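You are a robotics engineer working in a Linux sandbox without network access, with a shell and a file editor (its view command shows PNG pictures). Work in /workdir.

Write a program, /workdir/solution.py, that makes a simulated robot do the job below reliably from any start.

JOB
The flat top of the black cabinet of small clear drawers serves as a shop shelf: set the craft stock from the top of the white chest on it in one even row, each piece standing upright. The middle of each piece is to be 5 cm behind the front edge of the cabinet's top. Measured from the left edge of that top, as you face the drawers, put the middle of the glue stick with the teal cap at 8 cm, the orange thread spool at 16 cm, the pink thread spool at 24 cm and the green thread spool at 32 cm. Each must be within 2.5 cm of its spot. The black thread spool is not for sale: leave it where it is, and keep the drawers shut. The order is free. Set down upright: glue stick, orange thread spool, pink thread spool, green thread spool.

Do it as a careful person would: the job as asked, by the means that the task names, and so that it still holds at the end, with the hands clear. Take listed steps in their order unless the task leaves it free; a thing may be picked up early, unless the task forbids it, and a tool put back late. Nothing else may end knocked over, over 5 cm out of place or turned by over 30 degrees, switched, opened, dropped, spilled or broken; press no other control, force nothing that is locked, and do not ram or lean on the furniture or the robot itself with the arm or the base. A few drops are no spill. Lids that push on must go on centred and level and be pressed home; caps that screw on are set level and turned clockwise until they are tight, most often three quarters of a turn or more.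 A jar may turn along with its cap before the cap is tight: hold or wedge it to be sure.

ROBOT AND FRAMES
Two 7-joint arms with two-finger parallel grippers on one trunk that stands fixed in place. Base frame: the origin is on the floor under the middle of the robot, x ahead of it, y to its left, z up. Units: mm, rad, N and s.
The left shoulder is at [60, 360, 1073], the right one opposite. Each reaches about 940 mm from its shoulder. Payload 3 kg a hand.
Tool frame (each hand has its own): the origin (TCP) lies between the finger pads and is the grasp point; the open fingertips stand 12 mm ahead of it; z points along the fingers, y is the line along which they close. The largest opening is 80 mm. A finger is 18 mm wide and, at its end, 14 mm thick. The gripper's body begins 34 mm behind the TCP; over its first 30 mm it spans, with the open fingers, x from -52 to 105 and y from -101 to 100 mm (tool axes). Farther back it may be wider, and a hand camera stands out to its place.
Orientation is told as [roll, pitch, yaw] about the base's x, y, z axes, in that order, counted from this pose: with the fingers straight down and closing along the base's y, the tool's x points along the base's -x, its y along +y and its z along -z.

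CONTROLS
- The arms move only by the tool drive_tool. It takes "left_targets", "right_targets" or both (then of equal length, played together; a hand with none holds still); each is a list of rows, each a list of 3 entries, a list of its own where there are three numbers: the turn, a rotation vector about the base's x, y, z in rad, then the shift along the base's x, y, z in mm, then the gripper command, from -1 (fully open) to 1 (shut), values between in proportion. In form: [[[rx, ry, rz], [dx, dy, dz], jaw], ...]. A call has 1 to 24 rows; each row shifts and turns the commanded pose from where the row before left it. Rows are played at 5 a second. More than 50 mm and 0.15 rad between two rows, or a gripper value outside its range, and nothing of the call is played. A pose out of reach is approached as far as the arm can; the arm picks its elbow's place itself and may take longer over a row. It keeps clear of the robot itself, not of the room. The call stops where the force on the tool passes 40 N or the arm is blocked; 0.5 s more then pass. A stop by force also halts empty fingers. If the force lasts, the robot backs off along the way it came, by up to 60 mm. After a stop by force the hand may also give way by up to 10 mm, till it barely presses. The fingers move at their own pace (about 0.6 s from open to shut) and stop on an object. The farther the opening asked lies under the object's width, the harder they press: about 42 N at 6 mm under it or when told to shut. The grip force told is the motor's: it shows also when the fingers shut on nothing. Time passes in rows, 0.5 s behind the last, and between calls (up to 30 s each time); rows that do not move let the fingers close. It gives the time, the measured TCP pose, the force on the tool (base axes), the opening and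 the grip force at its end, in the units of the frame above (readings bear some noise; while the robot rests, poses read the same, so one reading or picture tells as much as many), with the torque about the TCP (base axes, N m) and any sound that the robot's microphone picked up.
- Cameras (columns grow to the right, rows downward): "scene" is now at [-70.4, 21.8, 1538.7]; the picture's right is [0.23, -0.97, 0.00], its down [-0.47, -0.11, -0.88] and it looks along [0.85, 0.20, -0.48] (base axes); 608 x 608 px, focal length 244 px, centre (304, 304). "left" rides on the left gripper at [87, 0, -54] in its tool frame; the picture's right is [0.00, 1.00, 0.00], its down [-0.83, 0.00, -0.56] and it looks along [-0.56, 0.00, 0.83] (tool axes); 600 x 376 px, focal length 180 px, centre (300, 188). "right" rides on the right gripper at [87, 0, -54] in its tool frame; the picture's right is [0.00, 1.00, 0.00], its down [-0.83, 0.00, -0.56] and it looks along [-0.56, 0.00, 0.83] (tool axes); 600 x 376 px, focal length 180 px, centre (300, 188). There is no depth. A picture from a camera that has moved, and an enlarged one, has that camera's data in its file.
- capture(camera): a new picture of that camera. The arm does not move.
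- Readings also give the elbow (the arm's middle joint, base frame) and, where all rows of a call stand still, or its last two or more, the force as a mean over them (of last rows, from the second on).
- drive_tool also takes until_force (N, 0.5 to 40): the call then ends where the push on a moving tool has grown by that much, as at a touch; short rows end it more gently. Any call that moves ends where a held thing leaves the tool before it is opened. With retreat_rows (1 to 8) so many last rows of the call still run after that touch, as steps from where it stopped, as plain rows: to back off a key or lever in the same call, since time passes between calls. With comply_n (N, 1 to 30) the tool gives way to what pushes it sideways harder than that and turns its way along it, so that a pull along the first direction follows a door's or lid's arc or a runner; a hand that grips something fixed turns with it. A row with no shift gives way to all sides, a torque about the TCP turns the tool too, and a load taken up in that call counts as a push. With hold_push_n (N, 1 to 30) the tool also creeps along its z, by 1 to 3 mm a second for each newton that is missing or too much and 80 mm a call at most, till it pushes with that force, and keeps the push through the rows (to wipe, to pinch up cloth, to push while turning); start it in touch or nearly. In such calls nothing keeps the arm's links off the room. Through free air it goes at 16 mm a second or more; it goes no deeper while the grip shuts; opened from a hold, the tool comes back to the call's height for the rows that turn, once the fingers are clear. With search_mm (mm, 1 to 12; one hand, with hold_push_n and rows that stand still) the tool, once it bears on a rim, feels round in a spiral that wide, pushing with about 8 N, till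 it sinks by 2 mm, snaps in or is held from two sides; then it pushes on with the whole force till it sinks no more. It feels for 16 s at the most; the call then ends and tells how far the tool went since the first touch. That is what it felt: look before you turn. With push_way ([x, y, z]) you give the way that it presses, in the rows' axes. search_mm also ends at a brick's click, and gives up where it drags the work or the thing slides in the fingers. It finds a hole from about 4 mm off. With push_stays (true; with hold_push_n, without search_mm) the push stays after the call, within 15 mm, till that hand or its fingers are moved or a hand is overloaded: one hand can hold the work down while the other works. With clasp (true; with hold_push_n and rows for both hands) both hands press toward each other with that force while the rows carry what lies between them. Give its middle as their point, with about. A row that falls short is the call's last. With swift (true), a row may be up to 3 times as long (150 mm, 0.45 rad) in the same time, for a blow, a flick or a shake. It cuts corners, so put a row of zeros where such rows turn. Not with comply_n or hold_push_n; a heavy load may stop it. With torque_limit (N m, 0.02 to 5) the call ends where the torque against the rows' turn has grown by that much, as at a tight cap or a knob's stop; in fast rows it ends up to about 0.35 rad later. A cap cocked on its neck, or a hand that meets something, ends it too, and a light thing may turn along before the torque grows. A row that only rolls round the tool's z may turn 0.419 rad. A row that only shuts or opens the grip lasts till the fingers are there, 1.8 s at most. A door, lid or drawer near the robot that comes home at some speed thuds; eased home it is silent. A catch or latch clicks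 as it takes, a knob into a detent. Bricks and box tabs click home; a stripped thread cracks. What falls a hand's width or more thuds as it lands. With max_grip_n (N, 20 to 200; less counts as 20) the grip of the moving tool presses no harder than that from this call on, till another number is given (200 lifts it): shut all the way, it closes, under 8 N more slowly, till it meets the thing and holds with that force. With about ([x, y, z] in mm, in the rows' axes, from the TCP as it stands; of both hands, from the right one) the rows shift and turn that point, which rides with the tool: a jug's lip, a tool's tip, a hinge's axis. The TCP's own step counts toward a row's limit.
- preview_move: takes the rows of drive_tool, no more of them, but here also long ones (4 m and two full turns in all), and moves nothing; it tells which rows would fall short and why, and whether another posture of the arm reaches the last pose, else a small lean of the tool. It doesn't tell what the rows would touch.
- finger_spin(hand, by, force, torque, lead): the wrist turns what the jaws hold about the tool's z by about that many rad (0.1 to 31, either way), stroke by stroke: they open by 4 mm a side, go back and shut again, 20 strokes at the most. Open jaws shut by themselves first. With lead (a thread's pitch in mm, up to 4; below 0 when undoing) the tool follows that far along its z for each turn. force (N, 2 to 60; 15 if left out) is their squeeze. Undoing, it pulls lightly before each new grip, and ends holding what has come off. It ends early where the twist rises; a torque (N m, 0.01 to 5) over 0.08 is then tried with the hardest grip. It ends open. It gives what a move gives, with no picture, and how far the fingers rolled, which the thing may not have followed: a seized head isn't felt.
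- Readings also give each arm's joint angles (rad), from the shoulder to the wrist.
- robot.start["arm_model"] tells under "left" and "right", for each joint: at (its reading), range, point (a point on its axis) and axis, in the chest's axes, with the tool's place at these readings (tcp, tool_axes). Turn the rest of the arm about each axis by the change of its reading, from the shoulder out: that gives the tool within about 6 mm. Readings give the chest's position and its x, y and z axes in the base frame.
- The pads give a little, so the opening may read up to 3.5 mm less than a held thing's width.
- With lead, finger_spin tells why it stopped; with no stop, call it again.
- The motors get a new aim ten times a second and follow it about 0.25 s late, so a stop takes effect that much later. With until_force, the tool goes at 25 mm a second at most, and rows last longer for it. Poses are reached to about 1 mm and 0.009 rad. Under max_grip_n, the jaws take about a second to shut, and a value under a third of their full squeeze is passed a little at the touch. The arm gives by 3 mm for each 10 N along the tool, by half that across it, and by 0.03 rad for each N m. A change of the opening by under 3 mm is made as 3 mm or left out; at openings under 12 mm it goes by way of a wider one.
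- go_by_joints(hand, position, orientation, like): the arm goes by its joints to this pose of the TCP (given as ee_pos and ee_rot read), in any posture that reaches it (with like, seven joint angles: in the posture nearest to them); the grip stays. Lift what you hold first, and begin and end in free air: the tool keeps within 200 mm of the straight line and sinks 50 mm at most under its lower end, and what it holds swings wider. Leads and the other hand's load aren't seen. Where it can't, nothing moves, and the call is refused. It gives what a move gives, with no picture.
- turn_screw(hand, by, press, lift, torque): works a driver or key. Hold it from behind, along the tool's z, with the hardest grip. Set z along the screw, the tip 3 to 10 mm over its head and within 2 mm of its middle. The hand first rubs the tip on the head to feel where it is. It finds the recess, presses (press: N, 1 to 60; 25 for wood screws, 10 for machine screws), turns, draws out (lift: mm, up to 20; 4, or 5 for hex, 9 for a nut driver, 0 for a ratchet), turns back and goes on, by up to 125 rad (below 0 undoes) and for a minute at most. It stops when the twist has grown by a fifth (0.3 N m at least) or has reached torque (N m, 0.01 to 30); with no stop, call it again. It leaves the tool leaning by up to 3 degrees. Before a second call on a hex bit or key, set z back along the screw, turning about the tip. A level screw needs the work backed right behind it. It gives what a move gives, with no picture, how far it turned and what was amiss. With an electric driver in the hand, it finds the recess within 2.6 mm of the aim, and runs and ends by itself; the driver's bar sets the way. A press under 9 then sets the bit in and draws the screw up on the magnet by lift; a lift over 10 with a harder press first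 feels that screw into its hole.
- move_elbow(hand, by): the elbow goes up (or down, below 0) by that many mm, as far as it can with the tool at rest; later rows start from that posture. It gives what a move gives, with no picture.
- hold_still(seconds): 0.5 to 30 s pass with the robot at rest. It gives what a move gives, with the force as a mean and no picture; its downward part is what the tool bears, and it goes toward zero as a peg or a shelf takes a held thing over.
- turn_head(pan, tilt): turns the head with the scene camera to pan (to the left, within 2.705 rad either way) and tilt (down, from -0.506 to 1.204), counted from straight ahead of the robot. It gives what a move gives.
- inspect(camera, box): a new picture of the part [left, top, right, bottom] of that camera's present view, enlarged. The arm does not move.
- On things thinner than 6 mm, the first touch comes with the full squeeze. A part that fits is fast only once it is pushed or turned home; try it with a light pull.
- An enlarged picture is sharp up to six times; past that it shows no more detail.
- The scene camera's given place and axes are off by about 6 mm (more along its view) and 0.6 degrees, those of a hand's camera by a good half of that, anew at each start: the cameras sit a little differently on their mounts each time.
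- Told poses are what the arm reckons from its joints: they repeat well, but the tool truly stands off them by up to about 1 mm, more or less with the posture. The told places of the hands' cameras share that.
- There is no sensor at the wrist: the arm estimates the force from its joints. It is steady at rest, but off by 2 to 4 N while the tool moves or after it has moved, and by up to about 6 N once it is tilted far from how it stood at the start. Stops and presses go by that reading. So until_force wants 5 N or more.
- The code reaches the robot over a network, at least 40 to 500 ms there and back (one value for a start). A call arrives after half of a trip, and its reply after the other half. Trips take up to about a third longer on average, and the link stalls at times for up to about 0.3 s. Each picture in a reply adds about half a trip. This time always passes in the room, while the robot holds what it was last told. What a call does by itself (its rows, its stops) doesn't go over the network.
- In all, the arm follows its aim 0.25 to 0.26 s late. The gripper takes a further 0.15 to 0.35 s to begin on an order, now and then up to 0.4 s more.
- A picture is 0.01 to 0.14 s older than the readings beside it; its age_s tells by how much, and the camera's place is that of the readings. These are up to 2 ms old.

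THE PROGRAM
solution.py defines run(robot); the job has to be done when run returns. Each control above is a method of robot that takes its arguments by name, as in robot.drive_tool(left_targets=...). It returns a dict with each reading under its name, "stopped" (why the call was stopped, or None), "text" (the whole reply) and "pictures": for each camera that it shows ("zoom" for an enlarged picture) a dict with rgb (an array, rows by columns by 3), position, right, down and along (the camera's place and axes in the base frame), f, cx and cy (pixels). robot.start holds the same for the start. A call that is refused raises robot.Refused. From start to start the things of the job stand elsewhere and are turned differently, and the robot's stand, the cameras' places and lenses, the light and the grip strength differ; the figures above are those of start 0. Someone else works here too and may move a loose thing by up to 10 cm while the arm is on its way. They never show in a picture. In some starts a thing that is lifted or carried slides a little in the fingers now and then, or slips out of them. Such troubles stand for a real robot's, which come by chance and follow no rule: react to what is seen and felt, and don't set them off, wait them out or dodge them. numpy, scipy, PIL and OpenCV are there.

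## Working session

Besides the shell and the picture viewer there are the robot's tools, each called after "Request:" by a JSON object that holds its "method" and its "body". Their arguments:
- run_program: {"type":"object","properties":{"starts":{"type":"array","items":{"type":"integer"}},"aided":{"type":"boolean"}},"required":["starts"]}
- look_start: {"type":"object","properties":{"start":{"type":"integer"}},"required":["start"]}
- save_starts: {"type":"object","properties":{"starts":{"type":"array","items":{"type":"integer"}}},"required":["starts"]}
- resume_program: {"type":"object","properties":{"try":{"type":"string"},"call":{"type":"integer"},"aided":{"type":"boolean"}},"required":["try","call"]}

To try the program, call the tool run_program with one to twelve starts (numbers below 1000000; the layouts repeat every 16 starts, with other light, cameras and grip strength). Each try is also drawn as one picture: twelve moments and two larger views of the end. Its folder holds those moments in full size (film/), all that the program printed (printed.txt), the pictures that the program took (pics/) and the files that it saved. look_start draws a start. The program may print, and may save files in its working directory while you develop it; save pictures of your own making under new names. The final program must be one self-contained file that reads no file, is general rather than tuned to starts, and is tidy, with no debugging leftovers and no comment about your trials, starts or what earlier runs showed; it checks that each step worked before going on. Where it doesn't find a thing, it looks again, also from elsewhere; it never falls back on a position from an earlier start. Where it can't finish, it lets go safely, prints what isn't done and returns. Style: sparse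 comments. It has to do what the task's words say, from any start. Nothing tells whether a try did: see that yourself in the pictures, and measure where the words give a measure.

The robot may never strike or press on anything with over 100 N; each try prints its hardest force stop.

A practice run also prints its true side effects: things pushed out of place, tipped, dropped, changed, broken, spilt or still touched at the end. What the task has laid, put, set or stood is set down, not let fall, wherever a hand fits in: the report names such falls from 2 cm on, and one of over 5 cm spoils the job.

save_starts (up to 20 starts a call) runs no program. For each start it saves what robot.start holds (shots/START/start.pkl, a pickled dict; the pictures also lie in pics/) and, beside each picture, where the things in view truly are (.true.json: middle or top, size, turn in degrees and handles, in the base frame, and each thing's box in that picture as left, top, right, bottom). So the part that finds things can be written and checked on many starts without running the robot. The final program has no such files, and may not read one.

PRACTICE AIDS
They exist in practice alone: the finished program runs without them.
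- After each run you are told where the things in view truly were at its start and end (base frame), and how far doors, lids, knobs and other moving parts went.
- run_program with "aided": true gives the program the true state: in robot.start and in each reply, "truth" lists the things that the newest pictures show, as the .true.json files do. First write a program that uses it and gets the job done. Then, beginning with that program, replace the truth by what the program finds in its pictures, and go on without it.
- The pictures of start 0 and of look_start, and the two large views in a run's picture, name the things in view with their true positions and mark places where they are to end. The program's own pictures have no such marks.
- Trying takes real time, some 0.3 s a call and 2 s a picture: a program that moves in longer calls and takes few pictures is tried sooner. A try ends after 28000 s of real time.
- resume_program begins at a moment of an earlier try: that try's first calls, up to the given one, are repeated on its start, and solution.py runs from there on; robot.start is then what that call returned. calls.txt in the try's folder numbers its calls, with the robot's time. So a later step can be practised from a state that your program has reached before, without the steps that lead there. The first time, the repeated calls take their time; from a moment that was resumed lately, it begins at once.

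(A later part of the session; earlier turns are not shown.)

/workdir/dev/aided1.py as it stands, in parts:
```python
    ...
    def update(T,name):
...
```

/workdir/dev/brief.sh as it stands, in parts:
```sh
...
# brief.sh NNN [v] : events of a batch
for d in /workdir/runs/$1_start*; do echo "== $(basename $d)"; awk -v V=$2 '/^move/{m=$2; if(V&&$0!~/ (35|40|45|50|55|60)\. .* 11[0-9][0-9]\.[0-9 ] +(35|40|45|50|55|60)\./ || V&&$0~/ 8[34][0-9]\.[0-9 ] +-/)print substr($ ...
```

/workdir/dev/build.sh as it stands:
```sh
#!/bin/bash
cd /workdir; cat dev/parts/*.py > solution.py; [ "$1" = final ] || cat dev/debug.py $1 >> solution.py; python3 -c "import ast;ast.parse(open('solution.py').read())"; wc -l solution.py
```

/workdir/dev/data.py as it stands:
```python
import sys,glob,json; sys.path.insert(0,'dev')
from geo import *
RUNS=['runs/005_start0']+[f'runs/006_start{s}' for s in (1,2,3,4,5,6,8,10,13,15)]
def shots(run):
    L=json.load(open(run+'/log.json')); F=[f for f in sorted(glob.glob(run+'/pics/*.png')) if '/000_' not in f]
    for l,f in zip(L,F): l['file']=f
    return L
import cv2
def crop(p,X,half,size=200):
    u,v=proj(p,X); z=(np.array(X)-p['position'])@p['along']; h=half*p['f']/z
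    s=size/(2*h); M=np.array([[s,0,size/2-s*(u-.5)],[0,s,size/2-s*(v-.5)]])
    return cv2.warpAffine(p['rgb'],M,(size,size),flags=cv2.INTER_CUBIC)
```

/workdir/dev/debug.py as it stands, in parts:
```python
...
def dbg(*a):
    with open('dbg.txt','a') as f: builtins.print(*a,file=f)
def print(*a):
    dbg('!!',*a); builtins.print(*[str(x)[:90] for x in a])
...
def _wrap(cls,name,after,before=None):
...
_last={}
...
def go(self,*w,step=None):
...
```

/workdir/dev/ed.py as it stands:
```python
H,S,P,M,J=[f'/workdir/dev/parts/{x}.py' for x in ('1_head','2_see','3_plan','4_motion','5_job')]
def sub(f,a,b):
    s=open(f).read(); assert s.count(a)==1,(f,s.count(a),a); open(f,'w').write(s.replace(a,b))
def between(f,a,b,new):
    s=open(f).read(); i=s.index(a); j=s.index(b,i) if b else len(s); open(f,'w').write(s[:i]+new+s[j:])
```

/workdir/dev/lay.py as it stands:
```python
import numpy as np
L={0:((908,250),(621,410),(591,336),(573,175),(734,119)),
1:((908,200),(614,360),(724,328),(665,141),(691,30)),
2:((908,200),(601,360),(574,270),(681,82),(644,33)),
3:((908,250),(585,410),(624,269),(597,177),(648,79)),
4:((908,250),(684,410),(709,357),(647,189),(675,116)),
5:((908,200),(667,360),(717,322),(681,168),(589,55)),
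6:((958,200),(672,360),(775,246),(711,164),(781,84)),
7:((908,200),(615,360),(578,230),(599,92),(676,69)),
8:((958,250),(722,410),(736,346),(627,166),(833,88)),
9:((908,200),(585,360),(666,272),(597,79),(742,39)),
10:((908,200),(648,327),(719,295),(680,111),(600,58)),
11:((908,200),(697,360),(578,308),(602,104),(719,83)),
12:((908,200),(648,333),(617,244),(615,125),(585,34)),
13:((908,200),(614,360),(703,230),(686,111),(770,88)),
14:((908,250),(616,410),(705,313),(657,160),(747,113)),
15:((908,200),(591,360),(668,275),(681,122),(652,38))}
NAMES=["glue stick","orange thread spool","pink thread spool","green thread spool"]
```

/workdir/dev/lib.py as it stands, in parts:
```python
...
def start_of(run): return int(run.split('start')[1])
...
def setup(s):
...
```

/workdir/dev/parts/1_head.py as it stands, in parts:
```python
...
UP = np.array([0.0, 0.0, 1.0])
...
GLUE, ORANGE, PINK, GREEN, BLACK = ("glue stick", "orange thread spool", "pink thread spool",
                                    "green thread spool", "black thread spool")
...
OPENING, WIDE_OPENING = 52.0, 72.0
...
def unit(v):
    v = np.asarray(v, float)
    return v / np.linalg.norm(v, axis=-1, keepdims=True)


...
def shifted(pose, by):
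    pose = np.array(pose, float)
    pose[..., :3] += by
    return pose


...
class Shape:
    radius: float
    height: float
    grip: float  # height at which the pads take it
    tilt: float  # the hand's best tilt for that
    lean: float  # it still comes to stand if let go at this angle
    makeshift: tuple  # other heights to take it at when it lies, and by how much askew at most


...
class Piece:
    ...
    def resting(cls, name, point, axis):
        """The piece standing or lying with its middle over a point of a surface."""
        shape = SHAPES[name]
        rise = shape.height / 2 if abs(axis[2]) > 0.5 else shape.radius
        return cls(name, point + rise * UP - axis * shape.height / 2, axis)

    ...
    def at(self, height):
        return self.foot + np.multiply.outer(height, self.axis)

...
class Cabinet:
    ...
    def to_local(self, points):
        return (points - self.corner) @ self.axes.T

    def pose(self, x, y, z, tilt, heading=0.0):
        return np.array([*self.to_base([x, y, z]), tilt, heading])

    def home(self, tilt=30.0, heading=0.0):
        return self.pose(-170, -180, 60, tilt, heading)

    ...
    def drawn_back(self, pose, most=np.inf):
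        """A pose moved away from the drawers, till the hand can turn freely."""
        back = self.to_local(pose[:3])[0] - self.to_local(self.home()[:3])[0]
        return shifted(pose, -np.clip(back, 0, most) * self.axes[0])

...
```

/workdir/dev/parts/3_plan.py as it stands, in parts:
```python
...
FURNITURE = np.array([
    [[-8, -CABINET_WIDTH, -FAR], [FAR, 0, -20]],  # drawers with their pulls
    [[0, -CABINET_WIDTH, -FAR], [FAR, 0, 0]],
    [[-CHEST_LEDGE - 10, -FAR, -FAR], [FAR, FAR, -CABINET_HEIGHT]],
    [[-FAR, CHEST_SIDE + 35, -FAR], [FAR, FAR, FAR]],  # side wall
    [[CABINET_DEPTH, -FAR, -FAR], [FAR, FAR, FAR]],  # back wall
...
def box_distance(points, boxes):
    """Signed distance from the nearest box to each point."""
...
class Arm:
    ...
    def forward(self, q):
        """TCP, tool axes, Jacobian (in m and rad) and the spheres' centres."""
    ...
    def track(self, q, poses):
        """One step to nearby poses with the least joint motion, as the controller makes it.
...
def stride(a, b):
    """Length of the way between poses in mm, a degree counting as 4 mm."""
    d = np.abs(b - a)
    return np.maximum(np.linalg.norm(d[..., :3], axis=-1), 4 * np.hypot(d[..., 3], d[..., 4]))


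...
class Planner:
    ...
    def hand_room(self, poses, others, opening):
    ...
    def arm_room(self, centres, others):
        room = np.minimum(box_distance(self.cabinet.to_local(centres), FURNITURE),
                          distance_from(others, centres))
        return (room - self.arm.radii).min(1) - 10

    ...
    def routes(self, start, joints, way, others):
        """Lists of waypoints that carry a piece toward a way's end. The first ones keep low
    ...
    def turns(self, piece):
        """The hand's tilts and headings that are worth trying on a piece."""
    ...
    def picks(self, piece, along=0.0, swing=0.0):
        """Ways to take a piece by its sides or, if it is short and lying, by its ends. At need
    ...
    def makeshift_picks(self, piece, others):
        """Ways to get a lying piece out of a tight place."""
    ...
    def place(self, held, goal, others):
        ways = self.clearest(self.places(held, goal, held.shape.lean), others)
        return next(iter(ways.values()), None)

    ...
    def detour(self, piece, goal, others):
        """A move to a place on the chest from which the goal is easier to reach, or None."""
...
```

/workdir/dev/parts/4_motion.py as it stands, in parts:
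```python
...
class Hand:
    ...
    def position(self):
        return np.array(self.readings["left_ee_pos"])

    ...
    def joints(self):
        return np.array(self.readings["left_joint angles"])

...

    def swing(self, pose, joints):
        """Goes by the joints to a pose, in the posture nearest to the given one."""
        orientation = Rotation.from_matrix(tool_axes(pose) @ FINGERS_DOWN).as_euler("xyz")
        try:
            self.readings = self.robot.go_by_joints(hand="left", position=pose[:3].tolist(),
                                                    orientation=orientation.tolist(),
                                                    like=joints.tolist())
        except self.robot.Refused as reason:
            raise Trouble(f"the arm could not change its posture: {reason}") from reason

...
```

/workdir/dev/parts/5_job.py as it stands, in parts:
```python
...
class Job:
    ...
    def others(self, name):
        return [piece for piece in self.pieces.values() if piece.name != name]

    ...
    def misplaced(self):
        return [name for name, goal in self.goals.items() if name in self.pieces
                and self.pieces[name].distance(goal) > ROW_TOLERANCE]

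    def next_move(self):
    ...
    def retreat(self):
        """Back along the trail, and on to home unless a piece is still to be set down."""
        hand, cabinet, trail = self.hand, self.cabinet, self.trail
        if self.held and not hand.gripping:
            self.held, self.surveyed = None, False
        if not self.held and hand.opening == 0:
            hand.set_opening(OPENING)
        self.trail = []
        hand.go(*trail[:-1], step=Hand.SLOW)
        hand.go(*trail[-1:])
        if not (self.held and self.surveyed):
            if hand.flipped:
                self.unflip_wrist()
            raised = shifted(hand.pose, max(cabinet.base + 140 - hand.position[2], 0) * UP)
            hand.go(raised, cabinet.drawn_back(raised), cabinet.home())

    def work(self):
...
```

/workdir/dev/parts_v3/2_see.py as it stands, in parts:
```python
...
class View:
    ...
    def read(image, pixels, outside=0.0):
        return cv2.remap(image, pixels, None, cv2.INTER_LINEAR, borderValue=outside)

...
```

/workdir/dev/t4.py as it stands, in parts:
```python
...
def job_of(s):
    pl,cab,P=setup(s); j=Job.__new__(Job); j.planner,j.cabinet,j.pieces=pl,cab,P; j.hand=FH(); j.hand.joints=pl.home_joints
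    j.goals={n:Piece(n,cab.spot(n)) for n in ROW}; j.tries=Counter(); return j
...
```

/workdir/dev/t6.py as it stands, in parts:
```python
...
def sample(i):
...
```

```bash
cd /workdir; export OMP_NUM_THREADS=1; cat > dev/t8.py <<'EOF'
exec(open('/workdir/dev/t6.py').read().split("def one")[0])
def walk(pl,path,q,others,opening):
    q=q[None]; hr=ar=99; ease=9; states=[]
    for here,there in zip(path,path[1:]):
        n=int(stride(here,there)/20)+1
        for k in range(1,n+1):
            poses=(here+(there-here)*k/n)[None]; q,c,e=pl.arm.track(q,poses)
            hr=min(hr,pl.hand_room(poses,others,opening)[0]); ar=min(ar,pl.arm_room(c,others)[0]); ease=min(ease,e[0]); states.append((poses[0],q[0]))
    return round(float(hr)),round(float(ar)),round(float(ease),1),states
def homeward(cab,p):
    raised=shifted(p,max(cab.base+140-p[2],0)*UP); return [raised,cab.drawn_back(raised),cab.home()]
def one(i):
    j,n,p=sample(i); pl=j.planner; cab=j.cabinet; out=[]
    for k in range(5):
        m=j.next_move()
        if not m: break
        w=m.pick; O=j.others(n)
        a=walk(pl,[cab.home(),w.home,w.far,w.empty,w.pose],pl.home_joints,O,w.opening); q=a[3][-1][1]
        R=pl.routes(w.pose,q,m.place,O); b=walk(pl,[w.pose,*R[0],m.place.loaded,m.place.pose],q,O,30)
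        c=walk(pl,[m.place.pose,m.place.empty,m.place.far,*homeward(cab,m.place.far)],b[3][-1][1],O,m.place.opening)
        d=walk(pl,[w.pose,w.empty,w.far,*homeward(cab,w.far)],q,O,w.opening)
        E=[walk(pl,[ps,*homeward(cab,ps)],qq,O,OPENING)[:3] for ps,qq in b[3][2::6] if cab.to_local(ps[:3])[0]<-20]
        e=tuple(np.min(E,0)) if E else (99,99,9)
        for name,r in (('approach',a),('carry',b),('after',c),('miss',d),('slip',e)):
            if min(r[:2])<2 or r[2]<=0: out.append(f"{i} {n[:3]} {name} {[float(x) for x in r[:3]]} nR{len(R)} pick {cab.to_local(w.pose[:3]).round()} {w.pose[3:].round()} place {cab.to_local(m.place.pose[:3]).round()} {m.place.pose[3:].round()}")
        j.pieces[n]=m.goal
    return out,not j.misplaced(),k
if __name__=='__main__':
    R=Pool(2).map(one,range(int(sys.argv[1])),chunksize=1)
    for r in R:
        for l in r[0]: print(l)
    print(sum(r[1] for r in R),len(R),sum(r[2] for r in R))
EOF
time python3 dev/t8.py 90 | sed 's/  */ /g; s/\. / /g; s/\.\]/]/g'
```

```text
Traceback (most recent call last):
  File "/workdir/dev/t8.py", line 1, in <module>
    exec(open('/workdir/dev/t6.py').read().split("def one")[0])
    ~~~~^^^^^^^^^^^^^^^^^^^^^^^^^^^^^^^^^^^^^^^^^^^^^^^^^^^^^^^
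  File "<string>", line 1
    exec(open('/workdir/dev/t4.py').read().split("
                                                 ^
SyntaxError: unterminated string literal (detected at line 1)

real	0m0.062s
user	0m0.041s
sys	0m0.019s
```

```bash
cd /workdir; export OMP_NUM_THREADS=1; sed -i '1s/split("def one")/split("\\ndef one")/' dev/t8.py; time python3 dev/t8.py 90 | sed 's/  */ /g; s/\. / /g; s/\.\]/]/g'
```

```text
6 glu after [20.0, -1.0, 2.9] nR62 pick [-165 -268 -282] [-30 135] place [ 45 -81 56] [60 15]
8 gre after [21.0, -71.0, 0.9] nR69 pick [-141 -233 -280] [-20 39] place [ 44 -321 25] [70 8]
8 gre slip [13.0, -70.0, 1.0] nR69 pick [-141 -233 -280] [-20 39] place [ 44 -321 25] [70 8]
18 glu after [20.0, -18.0, 0.0] nR64 pick [-207 -183 -282] [-30 135] place [ 49 -80 57] [55 22]
18 glu slip [23.0, -17.0, 0.0] nR64 pick [-207 -183 -282] [-30 135] place [ 49 -80 57] [55 22]
38 pin after [22.0, 99.0, -2.4] nR73 pick [-183 -75 -281] [ 30 156] place [-204 -190 -281] [30 0]
63 glu miss [11.0, 82.0, -2.5] nR73 pick [-226 -362 -283] [ 45 -33] place [-236 -190 -283] [45 0]
63 glu slip [20.0, 60.0, -2.5] nR73 pick [-226 -362 -283] [ 45 -33] place [-236 -190 -283] [45 0]
88 gre after [22.0, 70.0, -3.0] nR73 pick [ -52 -93 -281] [50 28] place [-162 -190 -281] [50 0]
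88 gre slip [5.0, 85.0, -3.0] nR73 pick [ -52 -93 -281] [50 28] place [-162 -190 -281] [50 0]
82 90 136
real	4m28.797s
user	8m20.880s
sys	0m1.361s
```

```bash
cd /workdir; export OMP_NUM_THREADS=1; cat > /tmp/b.py <<'EOF'
exec(open('/workdir/dev/t8.py').read().split("\ndef one")[0])
np.set_printoptions(precision=2,suppress=True,linewidth=200)
for i in (8,18,88):
    j,n,p=sample(i); pl=j.planner; cab=j.cabinet
    for k in range(5):
        m=j.next_move()
        if not m: break
        w=m.pick; O=j.others(n)
        a=walk(pl,[cab.home(),w.home,w.far,w.empty,w.pose],pl.home_joints,O,w.opening); q=a[3][-1][1]
        R=pl.routes(w.pose,q,m.place,O); b=walk(pl,[w.pose,*R[0],m.place.loaded,m.place.pose],q,O,30)
        c=walk(pl,[m.place.pose,m.place.empty,m.place.far,*homeward(cab,m.place.far)],b[3][-1][1],O,m.place.opening)
        if min(c[:2])<2 or c[2]<=0:
            print(i,a[:3],b[:3],c[:3])
            for ps,qq in a[3][::8]+b[3][::5]+c[3][::3]:
                cc=pl.arm.forward(qq[None])[3]; d=box_distance(cab.to_local(cc),FURNITURE)[0]-pl.arm.radii
                print(cab.to_local(ps[:3]).round(),ps[3:].round(),qq,d.argmin(),round(d.min()),cab.to_local(cc[0,d.argmin()]).round())
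        j.pieces[n]=m.goal
EOF
python3 /tmp/b.py | sed 's/  */ /g; s/\. / /g; s/\.\]/]/g'
```

```text
8 (8, 9, 3.8) (12, 9, 3.0) (21, -71, 0.9)
[-170 -180 60] [27 3] [ 0.44 -0.07 -0.18 2.02 -0.22 0.76 -2.7 ] 1 81 [-698 -8 274]
[-170 -180 60] [ 0 30] [ 0.4 0.17 -0.19 1.57 0.03 1.4 -2.41] 11 89 [-170 -180 300]
[-151 -216 -87] [-13 36] [ 0.36 0.41 -0.16 1.58 0.24 1.32 -2.39] 9 86 [-123 -195 59]
[-141 -233 -220] [-20 39] [ 0.33 0.65 -0.12 1.56 0.37 1.19 -2.43] 11 23 [ -77 -182 5]
[-141 -233 -263] [-20 39] [ 0.33 0.71 -0.12 1.56 0.39 1.13 -2.45] 11 19 [ -77 -182 -37]
[-141 -233 -173] [-20 39] [ 0.33 0.59 -0.13 1.53 0.36 1.28 -2.4 ] 10 36 [ -89 -192 10]
[-131 -247 -155] [-6 38] [ 0.45 0.51 -0.18 1.62 0.19 1.08 -2.3 ] 9 62 [-119 -238 -6]
[-113 -270 -155] [18 36] [ 0.67 0.49 -0.33 1.75 -0.16 0.77 -2.01] 9 93 [-151 -297 -12]
[ -96 -293 -155] [42 34] [ 0.95 0.59 -0.59 1.77 -0.6 0.59 -1.58] 9 120 [-178 -349 -43]
[ -78 -316 -155] [65 33] [ 1.21 0.82 -0.87 1.71 -0.95 0.57 -1.13] 11 128 [-262 -434 -55]
[ -75 -321 -77] [70 22] [ 1.31 0.72 -1.02 1.77 -1.16 0.41 -1.1 ] 9 147 [-205 -375 -25]
[ -75 -321 21] [70 10] [ 1.32 0.53 -1.1 1.78 -1.29 0.23 -1.25] 9 176 [-214 -345 73]
[ 4 -321 41] [70 8] [ 0.96 0.65 -0.84 1.49 -1 0.18 -1.58] 9 114 [-135 -339 92]
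[ 30 -323 30] [70 8] [ 0.86 0.72 -0.76 1.37 -0.92 0.19 -1.65] 9 86 [-109 -341 81]
[ -12 -328 46] [70 8] [ 1.03 0.61 -0.88 1.54 -1.04 0.19 -1.55] 9 130 [-151 -347 97]
[ -59 -323 42] [70 8] [ 1.24 0.53 -1.05 1.72 -1.22 0.18 -1.36] 9 170 [-199 -341 93]
[ -94 -321 41] [70 8] [ 1.41 0.46 -1.17 1.83 -1.36 0.21 -1.25] 9 201 [-234 -339 92]
[-151 -321 41] [70 8] [ 1.71 0.27 -1.35 2 -1.55 0.36 -1.14] 1 186 [-687 -113 264]
[-170 -289 45] [61 6] [ 1.92 -0.17 -1.43 2.09 -1.58 0.6 -1.42] 1 61 [-656 12 259]
[-170 -243 52] [48 3] [ 1.82 -0.41 -1.33 2.1 -1.32 0.71 -1.85] 1 -10 [-644 83 232]
[-170 -196 58] [34 1] [ 1.8 -0.58 -1.31 2.04 -1.08 0.91 -2.19] 1 -53 [-635 126 205]
18 (6, 79, 2.8) (15, 81, 2.2) (20, -18, 0.0)
[-170 -180 60] [27 3] [ 0.52 -0.11 -0.34 2.06 -0.21 0.74 -2.79] 1 116 [-710 -43 274]
[-170 -180 60] [ 0 30] [ 0.48 0.14 -0.36 1.62 0.05 1.39 -2.5 ] 11 89 [-170 -180 300]
[-183 -181 -21] [-11 68] [ 0.47 0.15 -0.4 1.81 0.25 1.26 -1.96] 11 144 [-167 -139 215]
[-197 -182 -102] [-22 106] [ 0.48 0.1 -0.41 2.13 0.54 0.85 -1.55] 1 140 [-654 -67 261]
[-207 -183 -192] [-30 135] [ 0.5 0.2 -0.32 2.32 1.1 0.38 -1.58] 1 163 [-626 -90 250]
[-207 -183 -266] [-30 135] [ 0.44 0.38 -0.24 2.25 1.42 0.36 -1.87] 9 114 [-260 -130 -136]
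[-203 -179 -217] [-27 132] [ 0.49 0.27 -0.33 2.28 1.04 0.42 -1.59] 9 167 [-247 -128 -83]
[-181 -158 -210] [-10 114] [ 0.56 0.35 -0.47 2.11 0.49 0.69 -1.41] 9 134 [-192 -135 -62]
[-160 -138 -203] [ 7 96] [ 0.63 0.45 -0.55 1.96 0.14 0.83 -1.44] 10 99 [-157 -163 -9]
[-139 -117 -196] [24 79] [ 0.73 0.51 -0.65 1.93 -0.18 0.78 -1.49] 9 92 [-150 -178 -59]
[-117 -97 -189] [41 62] [ 0.87 0.57 -0.82 2 -0.54 0.54 -1.44] 9 106 [-164 -184 -76]
[-100 -80 -163] [55 46] [ 1.05 0.71 -1.12 2.07 -0.9 0.2 -1.26] 9 128 [-186 -168 -77]
[-100 -80 -65] [55 36] [ 1.13 0.45 -1.23 2.1 -1.01 0.19 -1.47] 9 146 [-199 -152 21]
[-100 -80 33] [55 26] [ 1.19 0.14 -1.26 2.07 -1.04 0.27 -1.77] 1 153 [-672 -80 268]
[-44 -80 73] [55 22] [ 0.92 0.29 -1.03 1.89 -0.49 0.22 -2.28] 9 174 [-158 -127 159]
[ 49 -80 73] [55 22] [ 0.54 0.56 -0.68 1.48 -0.17 0.33 -2.52] 9 119 [ -64 -127 159]
[ 38 -85 65] [55 22] [ 0.59 0.53 -0.72 1.55 -0.2 0.29 -2.48] 9 119 [ -76 -132 152]
[ 4 -99 91] [55 22] [ 0.74 0.41 -0.83 1.67 -0.3 0.31 -2.41] 11 140 [-178 -174 229]
[-43 -88 80] [55 22] [ 0.94 0.28 -1.03 1.88 -0.49 0.25 -2.28] 10 177 [-191 -149 192]
[-75 -80 73] [55 22] [ 1.12 0.19 -1.21 1.99 -0.7 0.23 -2.13] 1 165 [-664 -92 266]
[-132 -80 73] [55 22] [ 1.29 -0.27 -1.22 2.11 -1.37 0.55 -1.75] 1 43 [-706 30 254]
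[-170 -95 71] [51 19] [ 1.2 -0.44 -1.06 2.21 -1.37 0.65 -1.83] 1 4 [-729 69 239]
[-170 -137 66] [41 10] [ 1.38 -0.49 -1.15 2.16 -1.08 0.72 -2.16] 1 -7 [-705 80 228]
[-170 -180 60] [30 0] [ 1.6 -0.52 -1.25 2.06 -0.86 0.87 -2.43] 1 -7 [-671 80 218]
88 (5, 55, 3.2) (5, 55, 0.8) (22, 70, -3.0)
[-170 -180 60] [33 4] [ 0.24 0.01 -0.09 1.97 -0.21 0.61 -2.78] 1 132 [-727 -59 268]
[-153 -168 28] [50 28] [ 0.25 0.08 -0.08 1.99 -1.03 0.58 -1.72] 1 138 [-706 -65 262]
[ -85 -118 -98] [50 28] [ 0.19 0.41 -0.17 1.83 -1.23 0.37 -1.52] 9 129 [-186 -173 -2]
[ -52 -93 -221] [50 28] [ 0.2 0.73 -0.27 1.63 -1.42 0.25 -1.25] 9 95 [-153 -148 -125]
[ -52 -93 -266] [50 28] [ 0.23 0.83 -0.3 1.57 -1.51 0.23 -1.12] 9 80 [-153 -148 -170]
[ -65 -105 -221] [50 25] [ 0.24 0.7 -0.3 1.67 -1.53 0.2 -1.18] 9 112 [-170 -153 -125]
[-135 -166 -221] [50 7] [ 0.23 0.56 -0.2 1.8 -2.3 0.1 -0.63] 9 125 [-249 -180 -125]
[-162 -190 -256] [50 0] [ 0.1 0.57 0.01 1.87 -2.62 0.18 -0.44] 9 90 [-277 -190 -160]
[-162 -190 -266] [50 0] [ 0.09 0.59 0.02 1.86 -2.64 0.2 -0.43] 9 80 [-277 -190 -170]
[-162 -190 -221] [50 0] [ 0.14 0.5 -0.04 1.87 -2.56 0.12 -0.5 ] 9 125 [-277 -190 -125]
[-162 -190 -176] [50 0] [ 0.22 0.43 -0.15 1.88 -2.43 0.04 -0.61] 1 151 [-611 -78 210]
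[-170 -190 -160] [50 0] [ 0.26 0.38 -0.2 1.91 -2.39 0.02 -0.64] 1 152 [-624 -79 219]
[-170 -188 -105] [45 0] [ 0.95 0.57 -1.09 1.85 -1.89 -0.42 -0.91] 7 149 [-320 -72 38]
[-170 -185 -50] [40 0] [ 0.99 0.74 -1.3 1.6 -2.04 -0.75 -0.6 ] 7 150 [-280 -73 128]
[-170 -182 5] [35 0] [ 0.89 0.82 -1.36 1.33 -2.11 -1.02 -0.43] 7 155 [-249 -78 203]
[-170 -180 60] [30 0] [ 0.65 0.9 -1.35 0.88 -2.1 -1.32 -0.25] 8 120 [-200 -159 282]
```

```bash
cd /workdir; export OMP_NUM_THREADS=1; cat > /tmp/b.py <<'EOF'
exec(open('/workdir/dev/lib.py').read())
import re
num=lambda s:[float(x) for x in re.findall(r'-?\d+\.?\d*',s)]
R=[]; cache={}
for f in sorted(glob.glob('/workdir/runs/*/dbg.txt')):
    run=f.split('/')[3]; s=start_of(run)%16
    for l in open(f):
        if 'RESET' in l or 'joints differ' in l:
            b=re.findall(r'\[[^\]]*\]',l); q=np.array(num(b[0 if 'RESET' in l else 1]))
            if s not in cache: cache[s]=setup(s)
            pl,cab,_=cache[s]; cc=pl.arm.forward(q[None])[3]; d=box_distance(cab.to_local(cc),FURNITURE)[0]-pl.arm.radii
            R.append((round(float(d[:2].min())),run,l.split()[0],q.tolist(),cab.to_local(cc[0,1]).round().tolist()))
R.sort(); print(len(R))
for r in R[:14]: print(r)
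print(np.percentile([r[3][0] for r in R],[0,5,25,50,75,95,100]))
EOF
python3 /tmp/b.py; grep -h "joints differ" runs/03*/dbg.txt runs/02[0-3]*/dbg.txt | head; grep -n move_elbow dev/*.py | head
```

```text
153
(-84, '031_start43', 'RESET', [-1.7, 0.7, 2.3, 2.2, -0.9, 1.1, -2.3], [-701.0, 157.0, 208.0])
(-44, '023_start4', 'RESET', [-1.9, 0.7, 2.3, 2.2, -0.8, 1.1, -2.4], [-742.0, 117.0, 209.0])
(-32, '031_start43', 'RESET', [1.2, -0.5, -0.7, 2.2, -0.7, 1.0, -2.4], [-730.0, 105.0, 247.0])
(2, '019_start18', 'joints', [-1.6, 0.3, 1.9, 2.0, -0.7, 0.8, -2.5], [-679.0, 71.0, 250.0])
(23, '021_start4', 'joints', [-1.7, 0.4, 2.0, 2.1, -0.7, 0.8, -2.5], [-692.0, 50.0, 242.0])
(79, '020_start2', 'joints', [-0.5, 0.3, 1.1, 2.0, -0.8, 0.8, -2.1], [-596.0, -6.0, 232.0])
(82, '029_start32', 'joints', [1.0, -0.2, -0.8, 2.1, -0.4, 0.7, -2.7], [-712.0, -9.0, 268.0])
(111, '023_start10', 'RESET', [-0.2, -0.4, 0.4, 2.2, 0.1, 0.8, -2.9], [-806.0, -38.0, 281.0])
(111, '023_start9', 'RESET', [-0.2, -0.4, 0.4, 2.2, 0.0, 0.8, -2.9], [-806.0, -38.0, 281.0])
(111, '023_start9', 'RESET', [-0.2, -0.4, 0.4, 2.2, 0.1, 0.8, -2.9], [-806.0, -38.0, 281.0])
(111, '023_start9', 'RESET', [-0.2, -0.4, 0.4, 2.2, 0.1, 0.8, -2.9], [-806.0, -38.0, 281.0])
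(111, '024_start34', 'RESET', [-0.2, -0.4, 0.4, 2.2, 0.1, 0.8, -2.9], [-806.0, -38.0, 280.0])
(111, '031_start44', 'RESET', [-0.2, -0.4, 0.4, 2.2, 0.1, 0.8, -2.9], [-806.0, -38.0, 280.0])
(111, '031_start47', 'RESET', [-0.2, -0.4, 0.4, 2.2, 0.1, 0.8, -2.9], [-806.0, -38.0, 280.0])
[-1.9 -0.7 -0.3  0.6  0.7  1.1  1.2]
  joints differ [-1.6 -0.3  2.1  2.   0.1  0.6 -2.7] [-0.5  0.3  1.1  2.  -0.8  0.8 -2.1] [ 636.7   60.9 1060.1   23.9    0.1]
  joints differ [-0.8 -0.2  0.9  2.1  0.2  0.6 -3.1] [-1.7  0.4  2.   2.1 -0.7  0.8 -2.5] [ 656.5  268.8 1180.6   30.2   -0.1]
  joints differ [-1.6  0.3  1.9  2.  -0.6  0.8 -2.5] [-0.9 -0.2  1.1  2.1  0.1  0.7 -3. ] [ 658.6  219.5 1178.6   29.9    0.1]
```

```bash
cd /workdir; cat > /tmp/e.py <<'EOF'
import sys; sys.path.insert(0,'/workdir/dev')
from ed import *
sub(M,'''    def swing(self, pose, joints):''','''    def raise_elbow(self):
        """The elbow drifts sideways as the hand turns. This brings it back to the top."""
        if abs(self.joints[2]) > 0.35:
            self.readings = self.robot.move_elbow(hand="left", by=200)

    def swing(self, pose, joints):''')
sub(J,'''            raised = shifted(hand.pose, max(cabinet.base + 140 - hand.position[2], 0) * UP)
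            hand.go(raised, cabinet.drawn_back(raised), cabinet.home())
''','''            hand.go(shifted(hand.pose, max(cabinet.base + 140 - hand.position[2], 0) * UP))
            hand.raise_elbow()
            hand.go(cabinet.drawn_back(hand.pose), cabinet.home())
''')
open('/workdir/dev/debug.py','a').write('''_wrap(Hand,'raise_elbow',lambda self,r: dbg('  elbow',_last['q'],self.joints,self.pose.round(),self.readings['left_elbow'],self.readings['stopped'],self.readings['clock']-_last['t']),lambda self: _last.update(q=self.joints,t=self.readings['clock']))
_wrap(Job,'retreat',lambda self,r: dbg('  home',self.hand.joints,self.hand.readings['left_elbow']))
''')
EOF
python3 /tmp/e.py; dev/build.sh
```

```text
1464 solution.py
```

Request:
{"method": "run_program", "body": {"starts": [43,46]}}

```text
start 43: the program ran to its end; ended at 239 s after 138 calls; force stops 0; side effects: none; picture: runs/032_start43/film.png
truly, at the start (base frame, mm): glue stick middle [697.0, 360.0, 861.0], turned -90.0 degrees; button cabinet top top [908.0, 200.0, 1120.0], turned -90.0 degrees; thread spool middle [578.0, 308.0, 841.0], turned 19.0 degrees; thread spool middle [602.0, 104.0, 841.0], turned -48.0 degrees; thread spool middle [719.0, 83.0, 841.0], turned 52.0 degrees; part-used ball of yarn middle [820.0, -10.0, 1561.0], turned 50.0 degrees
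truly, at the end (base frame, mm): glue stick middle [875.0, 318.0, 1161.0], turned -105.0 degrees; button cabinet top top [908.0, 200.0, 1120.0], turned -90.0 degrees; thread spool middle [876.0, 239.0, 1141.0], turned -19.0 degrees; thread spool middle [874.0, 160.0, 1141.0], turned -78.0 degrees; thread spool middle [877.0, 79.0, 1141.0], turned -1.0 degrees; glue stick cap middle [875.0, 318.0, 1200.0], turned -105.0 degrees; top second button cabinet drawer middle [903.0, 249.0, 1068.0], slid to 0.0 (shut 0.0, open 125.0); top third button cabinet drawer middle [903.0, 152.0, 1068.0], slid to 0.0 (shut 0.0, open 125.0); top left button cabinet drawer middle [903.0, 346.0, 1068.0], slid to 0.0 (shut 0.0, open 125.0); second second button cabinet drawer middle [903.0, 249.0, 995.0], slid to 0.0 (shut 0.0, open 125.0); second third button cabinet drawer middle [903.0, 152.0, 995.0], slid to 0.0 (shut 0.0, open 125.0); top right button cabinet drawer middle [903.0, 55.0, 1068.0], slid to 0.0 (shut 0.0, open 125.0); second left button cabinet drawer middle [903.0, 346.0, 995.0], slid to 0.0 (shut 0.0, open 125.0); second right button cabinet drawer middle [903.0, 55.0, 995.0], slid to 0.0 (shut 0.0, open 125.0); third second button cabinet drawer middle [903.0, 249.0, 922.0], slid to 0.0 (shut 0.0, open 125.0); third third button cabinet drawer middle [903.0, 152.0, 922.0], slid to 0.0 (shut 0.0, open 125.0)
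truly, parts that move: pattern book front half turns from 0 (shut) to 180 (open) degrees: -0 at the start, -0 to -0 on the way, -0 at the end; top third button cabinet drawer slides from 0 (shut) to 125 (open) mm: 0 at the start, 0 to 0 on the way, 0 at the end; top second button cabinet drawer slides from 0 (shut) to 125 (open) mm: 0 at the start, 0 to 0 on the way, 0 at the end; top left button cabinet drawer slides from 0 (shut) to 125 (open) mm: 0 at the start, 0 to 0 on the way, 0 at the end; top right button cabinet drawer slides from 0 (shut) to 125 (open) mm: 0 at the start, 0 to 0 on the way, 0 at the end; second second button cabinet drawer slides from 0 (shut) to 125 (open) mm: 0 at the start, 0 to 0 on the way, 0 at the end; second third button cabinet drawer slides from 0 (shut) to 125 (open) mm: 0 at the start, 0 to 0 on the way, 0 at the end; second left button cabinet drawer slides from 0 (shut) to 125 (open) mm: 0 at the start, 0 to 0 on the way, 0 at the end

start 46: the program ran to its end; ended at 193 s after 124 calls; force stops 0; side effects: glue tipped; picture: runs/032_start46/film.png
truly, at the start (base frame, mm): glue stick middle [616.0, 410.0, 861.0], turned -90.0 degrees; button cabinet top top [908.0, 250.0, 1120.0], turned -90.0 degrees; thread spool middle [705.0, 313.0, 841.0], turned 175.0 degrees; thread spool middle [657.0, 160.0, 841.0], turned 151.0 degrees; thread spool middle [747.0, 113.0, 841.0], turned -48.0 degrees
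truly, at the end (base frame, mm): glue stick middle [782.0, 394.0, 833.0], turned 142.0 degrees; button cabinet top top [908.0, 250.0, 1120.0], turned -90.0 degrees; thread spool middle [875.0, 291.0, 1141.0], turned 130.0 degrees; thread spool middle [876.0, 210.0, 1141.0], turned 112.0 degrees; thread spool middle [876.0, 131.0, 1141.0], turned -78.0 degrees; top second button cabinet drawer middle [903.0, 299.0, 1068.0], slid to 0.0 (shut 0.0, open 125.0); top third button cabinet drawer middle [903.0, 202.0, 1068.0], slid to 0.0 (shut 0.0, open 125.0); top left button cabinet drawer middle [903.0, 396.0, 1068.0], slid to 0.0 (shut 0.0, open 125.0); second second button cabinet drawer middle [903.0, 299.0, 995.0], slid to 0.0 (shut 0.0, open 125.0); second third button cabinet drawer middle [903.0, 202.0, 995.0], slid to 0.0 (shut 0.0, open 125.0); top right button cabinet drawer middle [903.0, 105.0, 1068.0], slid to 0.0 (shut 0.0, open 125.0); second left button cabinet drawer middle [903.0, 396.0, 995.0], slid to 0.0 (shut 0.0, open 125.0); second right button cabinet drawer middle [903.0, 105.0, 995.0], slid to 0.0 (shut 0.0, open 125.0); third second button cabinet drawer middle [903.0, 299.0, 922.0], slid to 0.0 (shut 0.0, open 125.0); third third button cabinet drawer middle [903.0, 202.0, 922.0], slid to 0.0 (shut 0.0, open 125.0); third left button cabinet drawer middle [903.0, 396.0, 922.0], slid to 0.0 (shut 0.0, open 125.0)
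truly, parts that move: pattern book front half turns from 0 (shut) to 180 (open) degrees: -0 at the start, -0 to -0 on the way, -0 at the end; top third button cabinet drawer slides from 0 (shut) to 125 (open) mm: 0 at the start, 0 to 0 on the way, 0 at the end; top second button cabinet drawer slides from 0 (shut) to 125 (open) mm: 0 at the start, 0 to 0 on the way, 0 at the end; top right button cabinet drawer slides from 0 (shut) to 125 (open) mm: 0 at the start, 0 to 0 on the way, 0 at the end; top left button cabinet drawer slides from 0 (shut) to 125 (open) mm: 0 at the start, 0 to 0 on the way, 0 at the end; second second button cabinet drawer slides from 0 (shut) to 125 (open) mm: 0 at the start, 0 to 0 on the way, 0 at the end; second third button cabinet drawer slides from 0 (shut) to 125 (open) mm: 0 at the start, 0 to 0 on the way, 0 at the end; second left button cabinet drawer slides from 0 (shut) to 125 (open) mm: 0 at the start, 0 to 0 on the way, 0 at the end
the hand stopped on its way: stopped in row 10 (left hand): the held thing left the tool; 
Not done: the glue stick is not standing in its place.
```

```bash
cd /workdir; for s in 43 46; do echo == $s; grep -v '^!!\|look#\|touch\|survey\|cabinet' runs/032_start$s/dbg.txt | sed 's/  */ /g; s/stopped in row//; s/(left hand)//; s/; the commanded pose is now the measured one//; s/ thread spool//' | cut -c1-200; done
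```

```text
== 43
move green room 14 14 [714.9 82.3 850. 35. 30. ] [ 873.4 79.7 1150. 35. -22.5] t33
 route 73 [-106. -317. -249.] [-106. -317. -249.] [ -75. -319. -249.] [ -75. -319. 42.]
 elbow [-0.2 0.3 0.7 1.7 -0.3 0.6 -2.9] [ 0.2 0.3 0.2 1.7 -0.1 0.6 -3.1] [ 750. 81. 1165. 35. -22.] [220.0, 310.1, 1353.0] None 1.7000000000000028
 home [ 0.1 -0.1 0.1 2.1 -0.2 0.7 -2.8] [106.0, 344.1, 1396.3]
move pink room 14 14 [599. 103.7 849.7 45. 15. ] [ 873.3 159.6 1149.7 45. -15. ] t84
 route 73 [-224. -297. -249.] [-224. -297. -249.] [ -75. -239. -249.] [ -75. -239. 42.]
 elbow [-0.5 0.3 0.8 1.9 -0.5 0.3 -2.7] [-0.2 0.2 0.5 1.9 -0.3 0.3 -2.9] [ 750. 160. 1166. 45. -15.] [199.9, 350.2, 1368.2] None 1.5
 home [-0.3 -0.1 0.6 2.1 -0.1 0.7 -2.8] [102.8, 328.0, 1394.9]
move orange room 14 14 [576. 305.7 849.7 45. 30. ] [ 873.7 239.3 1149.7 45. -7.5] t127
 RESET [-0.2 -0.4 0.4 2.2 0.1 0.8 -2.9] [ 0.4 -0.4 -0.1 2.2 -0.2 0.8 -2.7] [ 565.6 220.9 1243.8 30.2 -0.3]
 route 69 [-250. -93. -249.] [-250. -93. -249.] [ -75. -160. -214.] [ -75. -160. 42.]
 elbow [-0.4 0.1 0.6 2. -0.3 0.3 -2.9] [-0.4 0.1 0.6 2. -0.3 0.3 -2.9] [ 750. 241. 1165. 45. -8.] [184.3, 364.1, 1375.1] None 1.0
 home [-0.5 -0.1 0.7 2.1 -0.1 0.7 -2.9] [102.0, 322.1, 1395.0]
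move glue stick room 18 15 [694.3 356.4 879.3 55. 30. ] [ 873.8 318.4 1179.3 55. 15. ] t175
 RESET [-0.4 -0.5 0.6 2.2 0.2 0.8 -3. ] [ 0.4 -0.4 -0.1 2.2 -0.2 0.8 -2.7] [ 565.5 220.6 1243.2 30. 0.1]
 route 73 [-131. -41. -219.] [-131. -41. -219.] [ -75. -81. -219.] [-75. -81. 72.]
 elbow [-0. 0.1 0. 2. -1. 0.3 -2. ] [-0. 0.1 0. 2. -1. 0.3 -2. ] [ 752. 319. 1196. 55. 15.] [166.0, 358.1, 1382.1] None 0.0
 home [ 0.3 -0.1 -0.1 2.1 -0.2 0.7 -2.8] [107.0, 350.0, 1396.0]
move none t220
move none t234
 elbow [ 0.3 -0.1 -0. 2.1 -0.2 0.7 -2.8] [ 0.3 -0.1 -0. 2.1 -0.2 0.7 -2.8] [ 655. 220. 1184. 30. 0.] [106.9, 349.9, 1395.9] None 0.0
 home [ 0.3 -0.1 -0. 2.1 -0.2 0.7 -2.8] [108.0, 349.2, 1395.9]
== 46
move green room 14 14 [744.5 111.7 846. 35. 15. ] [ 874.1 130. 1146. 35. -15. ] t29
 route 69 [ -81. -338. -249.] [ -81. -338. -249.] [ -75. -320. -249.] [ -75. -320. 42.]
 elbow [ 0. 0.2 0.3 1.8 -0.2 0.5 -2.9] [ 0. 0.2 0.3 1.8 -0.2 0.5 -2.9] [ 750. 130. 1162. 35. -15.] [210.9, 331.0, 1361.0] None 0.0
 home [-0.1 -0.1 0.2 2.1 -0.1 0.6 -2.9] [98.1, 344.0, 1397.1]
move pink room 14 14 [654.9 158.2 845.7 45. 30. ] [ 873.8 209.9 1145.7 45. -7.5] t72
 route 73 [-172. -291. -248.] [-172. -291. -248.] [ -75. -240. -248.] [ -75. -240. 42.]
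 elbow [-0.7 0.2 0.9 1.9 -0.7 0.3 -2.6] [-0.3 0.2 0.5 2. -0.4 0.3 -2.7] [ 751. 210. 1162. 45. -7.] [189.9, 357.1, 1373.1] None 1.3999999999999915
 home [-0.3 -0.2 0.4 2.1 -0. 0.6 -3. ] [95.0, 335.0, 1396.9]
move orange room 14 14 [702.9 311.2 845.7 45. 45. ] [ 873.9 289.6 1145.7 45. 0. ] t109
 RESET [-0.2 -0.5 0.3 2.3 0.1 0.8 -3. ] [ 0.4 -0.4 -0.2 2.3 -0.3 0.8 -2.8] [ 566.3 270.2 1239.5 30.1 -0.1]
 route 73 [-123. -138. -249.] [-123. -138. -249.] [ -75. -160. -249.] [ -75. -160. 42.]
 elbow [-0.2 0.1 0.3 2. -0.4 0.3 -2.8] [-0.2 0.1 0.3 2. -0.4 0.3 -2.8] [ 751. 290. 1162. 45. 0.] [177.1, 360.9, 1378.1] None 0.0
 home [-0.1 -0.1 0.3 2.1 -0.1 0.6 -3. ] [96.9, 340.9, 1397.1]
move glue stick room 18 14 [612.9 408.2 875.3 55. 30. ] [ 873.8 368.7 1175.3 55. 22.5] t150
 RESET [-0.1 -0.4 0.2 2.3 0. 0.8 -3. ] [ 0.4 -0.4 -0.2 2.3 -0.3 0.8 -2.8] [ 565.6 269.7 1239.5 29.9 0.2]
 route 64 [-213. -41. -219.] [-213. -41. -219.] [ -75. -81. -219.] [-75. -81. 72.]
 STOP  10 : the held thing left the tool [728.2 374.9 900.3 55. 24. ] 0.0 [ 0.1 0.5 -0.1 2. -2.2 0.4 -0.7]
 elbow [ 0.1 0.4 -0.2 2. -2. 0.3 -0.8] [ 0.1 0.4 -0.2 2. -2. 0.3 -0.8] [728. 375. 958. 55. 24.] [249.0, 354.0, 1340.0] None 0.0
 home [ 0.3 -0.1 -0.1 2.1 -0.2 0.6 -2.9] [101.0, 360.0, 1396.8]
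move none t186
 elbow [ 0.3 -0.1 -0.1 2.1 -0.2 0.6 -2.9] [ 0.3 -0.1 -0.1 2.1 -0.2 0.6 -2.9] [ 656. 270. 1181. 30. -0.] [99.9, 359.9, 1397.0] None 0.0
 home [ 0.3 -0.1 -0.1 2.1 -0.2 0.6 -2.9] [101.0, 358.9, 1397.0]
```

```bash
cd /workdir; export OMP_NUM_THREADS=1; grep survey runs/032_start46/dbg.txt | tail -1; cat > /tmp/b.py <<'EOF'
exec(open('/workdir/dev/t8.py').read().split("\ndef one")[0])
import re
num=lambda s:[float(x) for x in re.findall(r'-?\d+\.?\d*',s)]
l=[l for l in open('/workdir/runs/032_start46/dbg.txt') if l.startswith('survey')][-1]
b=re.findall(r'\[[^\]]*\]',l[l.index('glu'):]); mid=np.array(num(b[0])); ax=unit(num(b[1]))
j=job_of(14); pl=j.planner; cab=j.cabinet
for m in (GREEN,PINK,ORANGE): j.pieces[m]=j.goals[m]
mid[0]+=2; mid[2]=820
p=Piece.resting(GLUE,mid,ax); print(cab.to_local(p.foot),cab.to_local(p.at(91)))
O=j.others(GLUE)
for name,ways in (('plain',pl.picks(p)),('makeshift',pl.makeshift_picks(p,O))):
    room=np.array([pl.hand_room(w.pose[None],O,w.opening)[0] for w in ways])
    print(name,len(ways),(room>=4).sum())
    for i in np.argsort(-room)[:8]:
        w=ways[i]; a=walk(pl,[cab.home(),w.home,w.far,w.loaded,w.pose],pl.home_joints,O,w.opening)
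        print('  ',cab.to_local(w.pose[:3]).round(),w.pose[3:].round(),w.opening,room[i].round(1),a[:3],a[3][-1][1])
print(pl.detour(p,j.goals[GLUE],O))
EOF
python3 /tmp/b.py
```

```text
survey gre [ 875.8  129.4 1141.1] [  0.   0. 100.] | pin [ 875.3  209.8 1141.1] [  0.   0. 100.] | ora [ 874.   289.7 1141.1] [  0.   0. 100.] | glu [784.4 397.1 831.8] [61. 79.  0.] | bla [606.2  29.2 841.1] [  0.   0. 100.] |
[ -69.4  -88.9 -287.8] [ -13.8  -16.9 -287.8]
plain 18 0
   [ -38.  -48. -283.] [40. 52.] 52.0 -48.1 (-48, 28, 3.6) [ 0.3  0.8 -0.4  1.7 -0.9  0.4 -1.4]
   [ -37.  -48. -282.] [35. 52.] 52.0 -50.4 (-50, 22, 3.7) [ 0.3  0.8 -0.4  1.7 -0.6  0.4 -1.6]
   [ -37.  -47. -282.] [30. 52.] 52.0 -52.7 (-53, 15, 3.7) [ 0.3  0.8 -0.4  1.7 -0.4  0.4 -1.8]
   [ -37.  -47. -282.] [25. 52.] 52.0 -55.4 (-55, 8, 3.7) [ 0.3  0.8 -0.3  1.7 -0.2  0.5 -2. ]
   [ -37.  -47. -282.] [20. 52.] 52.0 -59.1 (-59, 0, 3.6) [ 0.3  0.8 -0.3  1.6 -0.1  0.5 -2.1]
   [ -37.  -47. -282.] [15. 52.] 52.0 -62.8 (-63, -7, 3.6) [ 0.3  0.8 -0.3  1.6  0.1  0.6 -2.2]
   [ -37.  -47. -282.] [10. 52.] 52.0 -66.5 (-66, -15, 3.5) [ 0.2  0.8 -0.3  1.5  0.2  0.7 -2.3]
   [ -37.  -46. -282.] [ 5. 52.] 52.0 -70.0 (-70, -23, 3.5) [ 0.2  0.9 -0.3  1.4  0.3  0.8 -2.4]
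makeshift 370 0
   [ -64.  -82. -284.] [65. 52.] 52.0 -11.8 (-12, 20, 3.3) [ 0.2  0.8 -0.1  1.8 -1.7  0.9 -0.7]
   [ -64.  -81. -283.] [60. 52.] 52.0 -13.8 (-14, 32, 3.3) [ 0.2  0.7 -0.1  1.8 -1.6  0.8 -0.8]
   [ -64.  -82. -284.] [70. 52.] 52.0 -14.6 (-15, 8, 3.3) [ 0.2  0.8 -0.1  1.8 -1.7  1.  -0.6]
   [ -64.  -81. -283.] [55. 52.] 52.0 -15.8 (-16, 43, 3.4) [ 0.3  0.7 -0.2  1.8 -1.5  0.7 -0.9]
   [ -63.  -81. -283.] [50. 52.] 52.0 -18.0 (-18, 54, 3.5) [ 0.3  0.7 -0.3  1.8 -1.3  0.6 -1. ]
   [ -23.  -27. -283.] [-40. 202.] 72.0 -19.2 (-19, 44, 2.2) [ 0.5  0.9 -0.5  1.7  1.  -0.  -0.3]
   [ -53.  -67. -284.] [75. 52.] 52.0 -19.9 (-20, -5, 3.3) [ 0.2  0.8 -0.1  1.7 -1.8  1.  -0.6]
   [ -64.  -82. -284.] [75. 52.] 52.0 -19.9 (-20, -5, 3.3) [ 0.3  0.8 -0.1  1.8 -1.8  1.1 -0.6]
None
```

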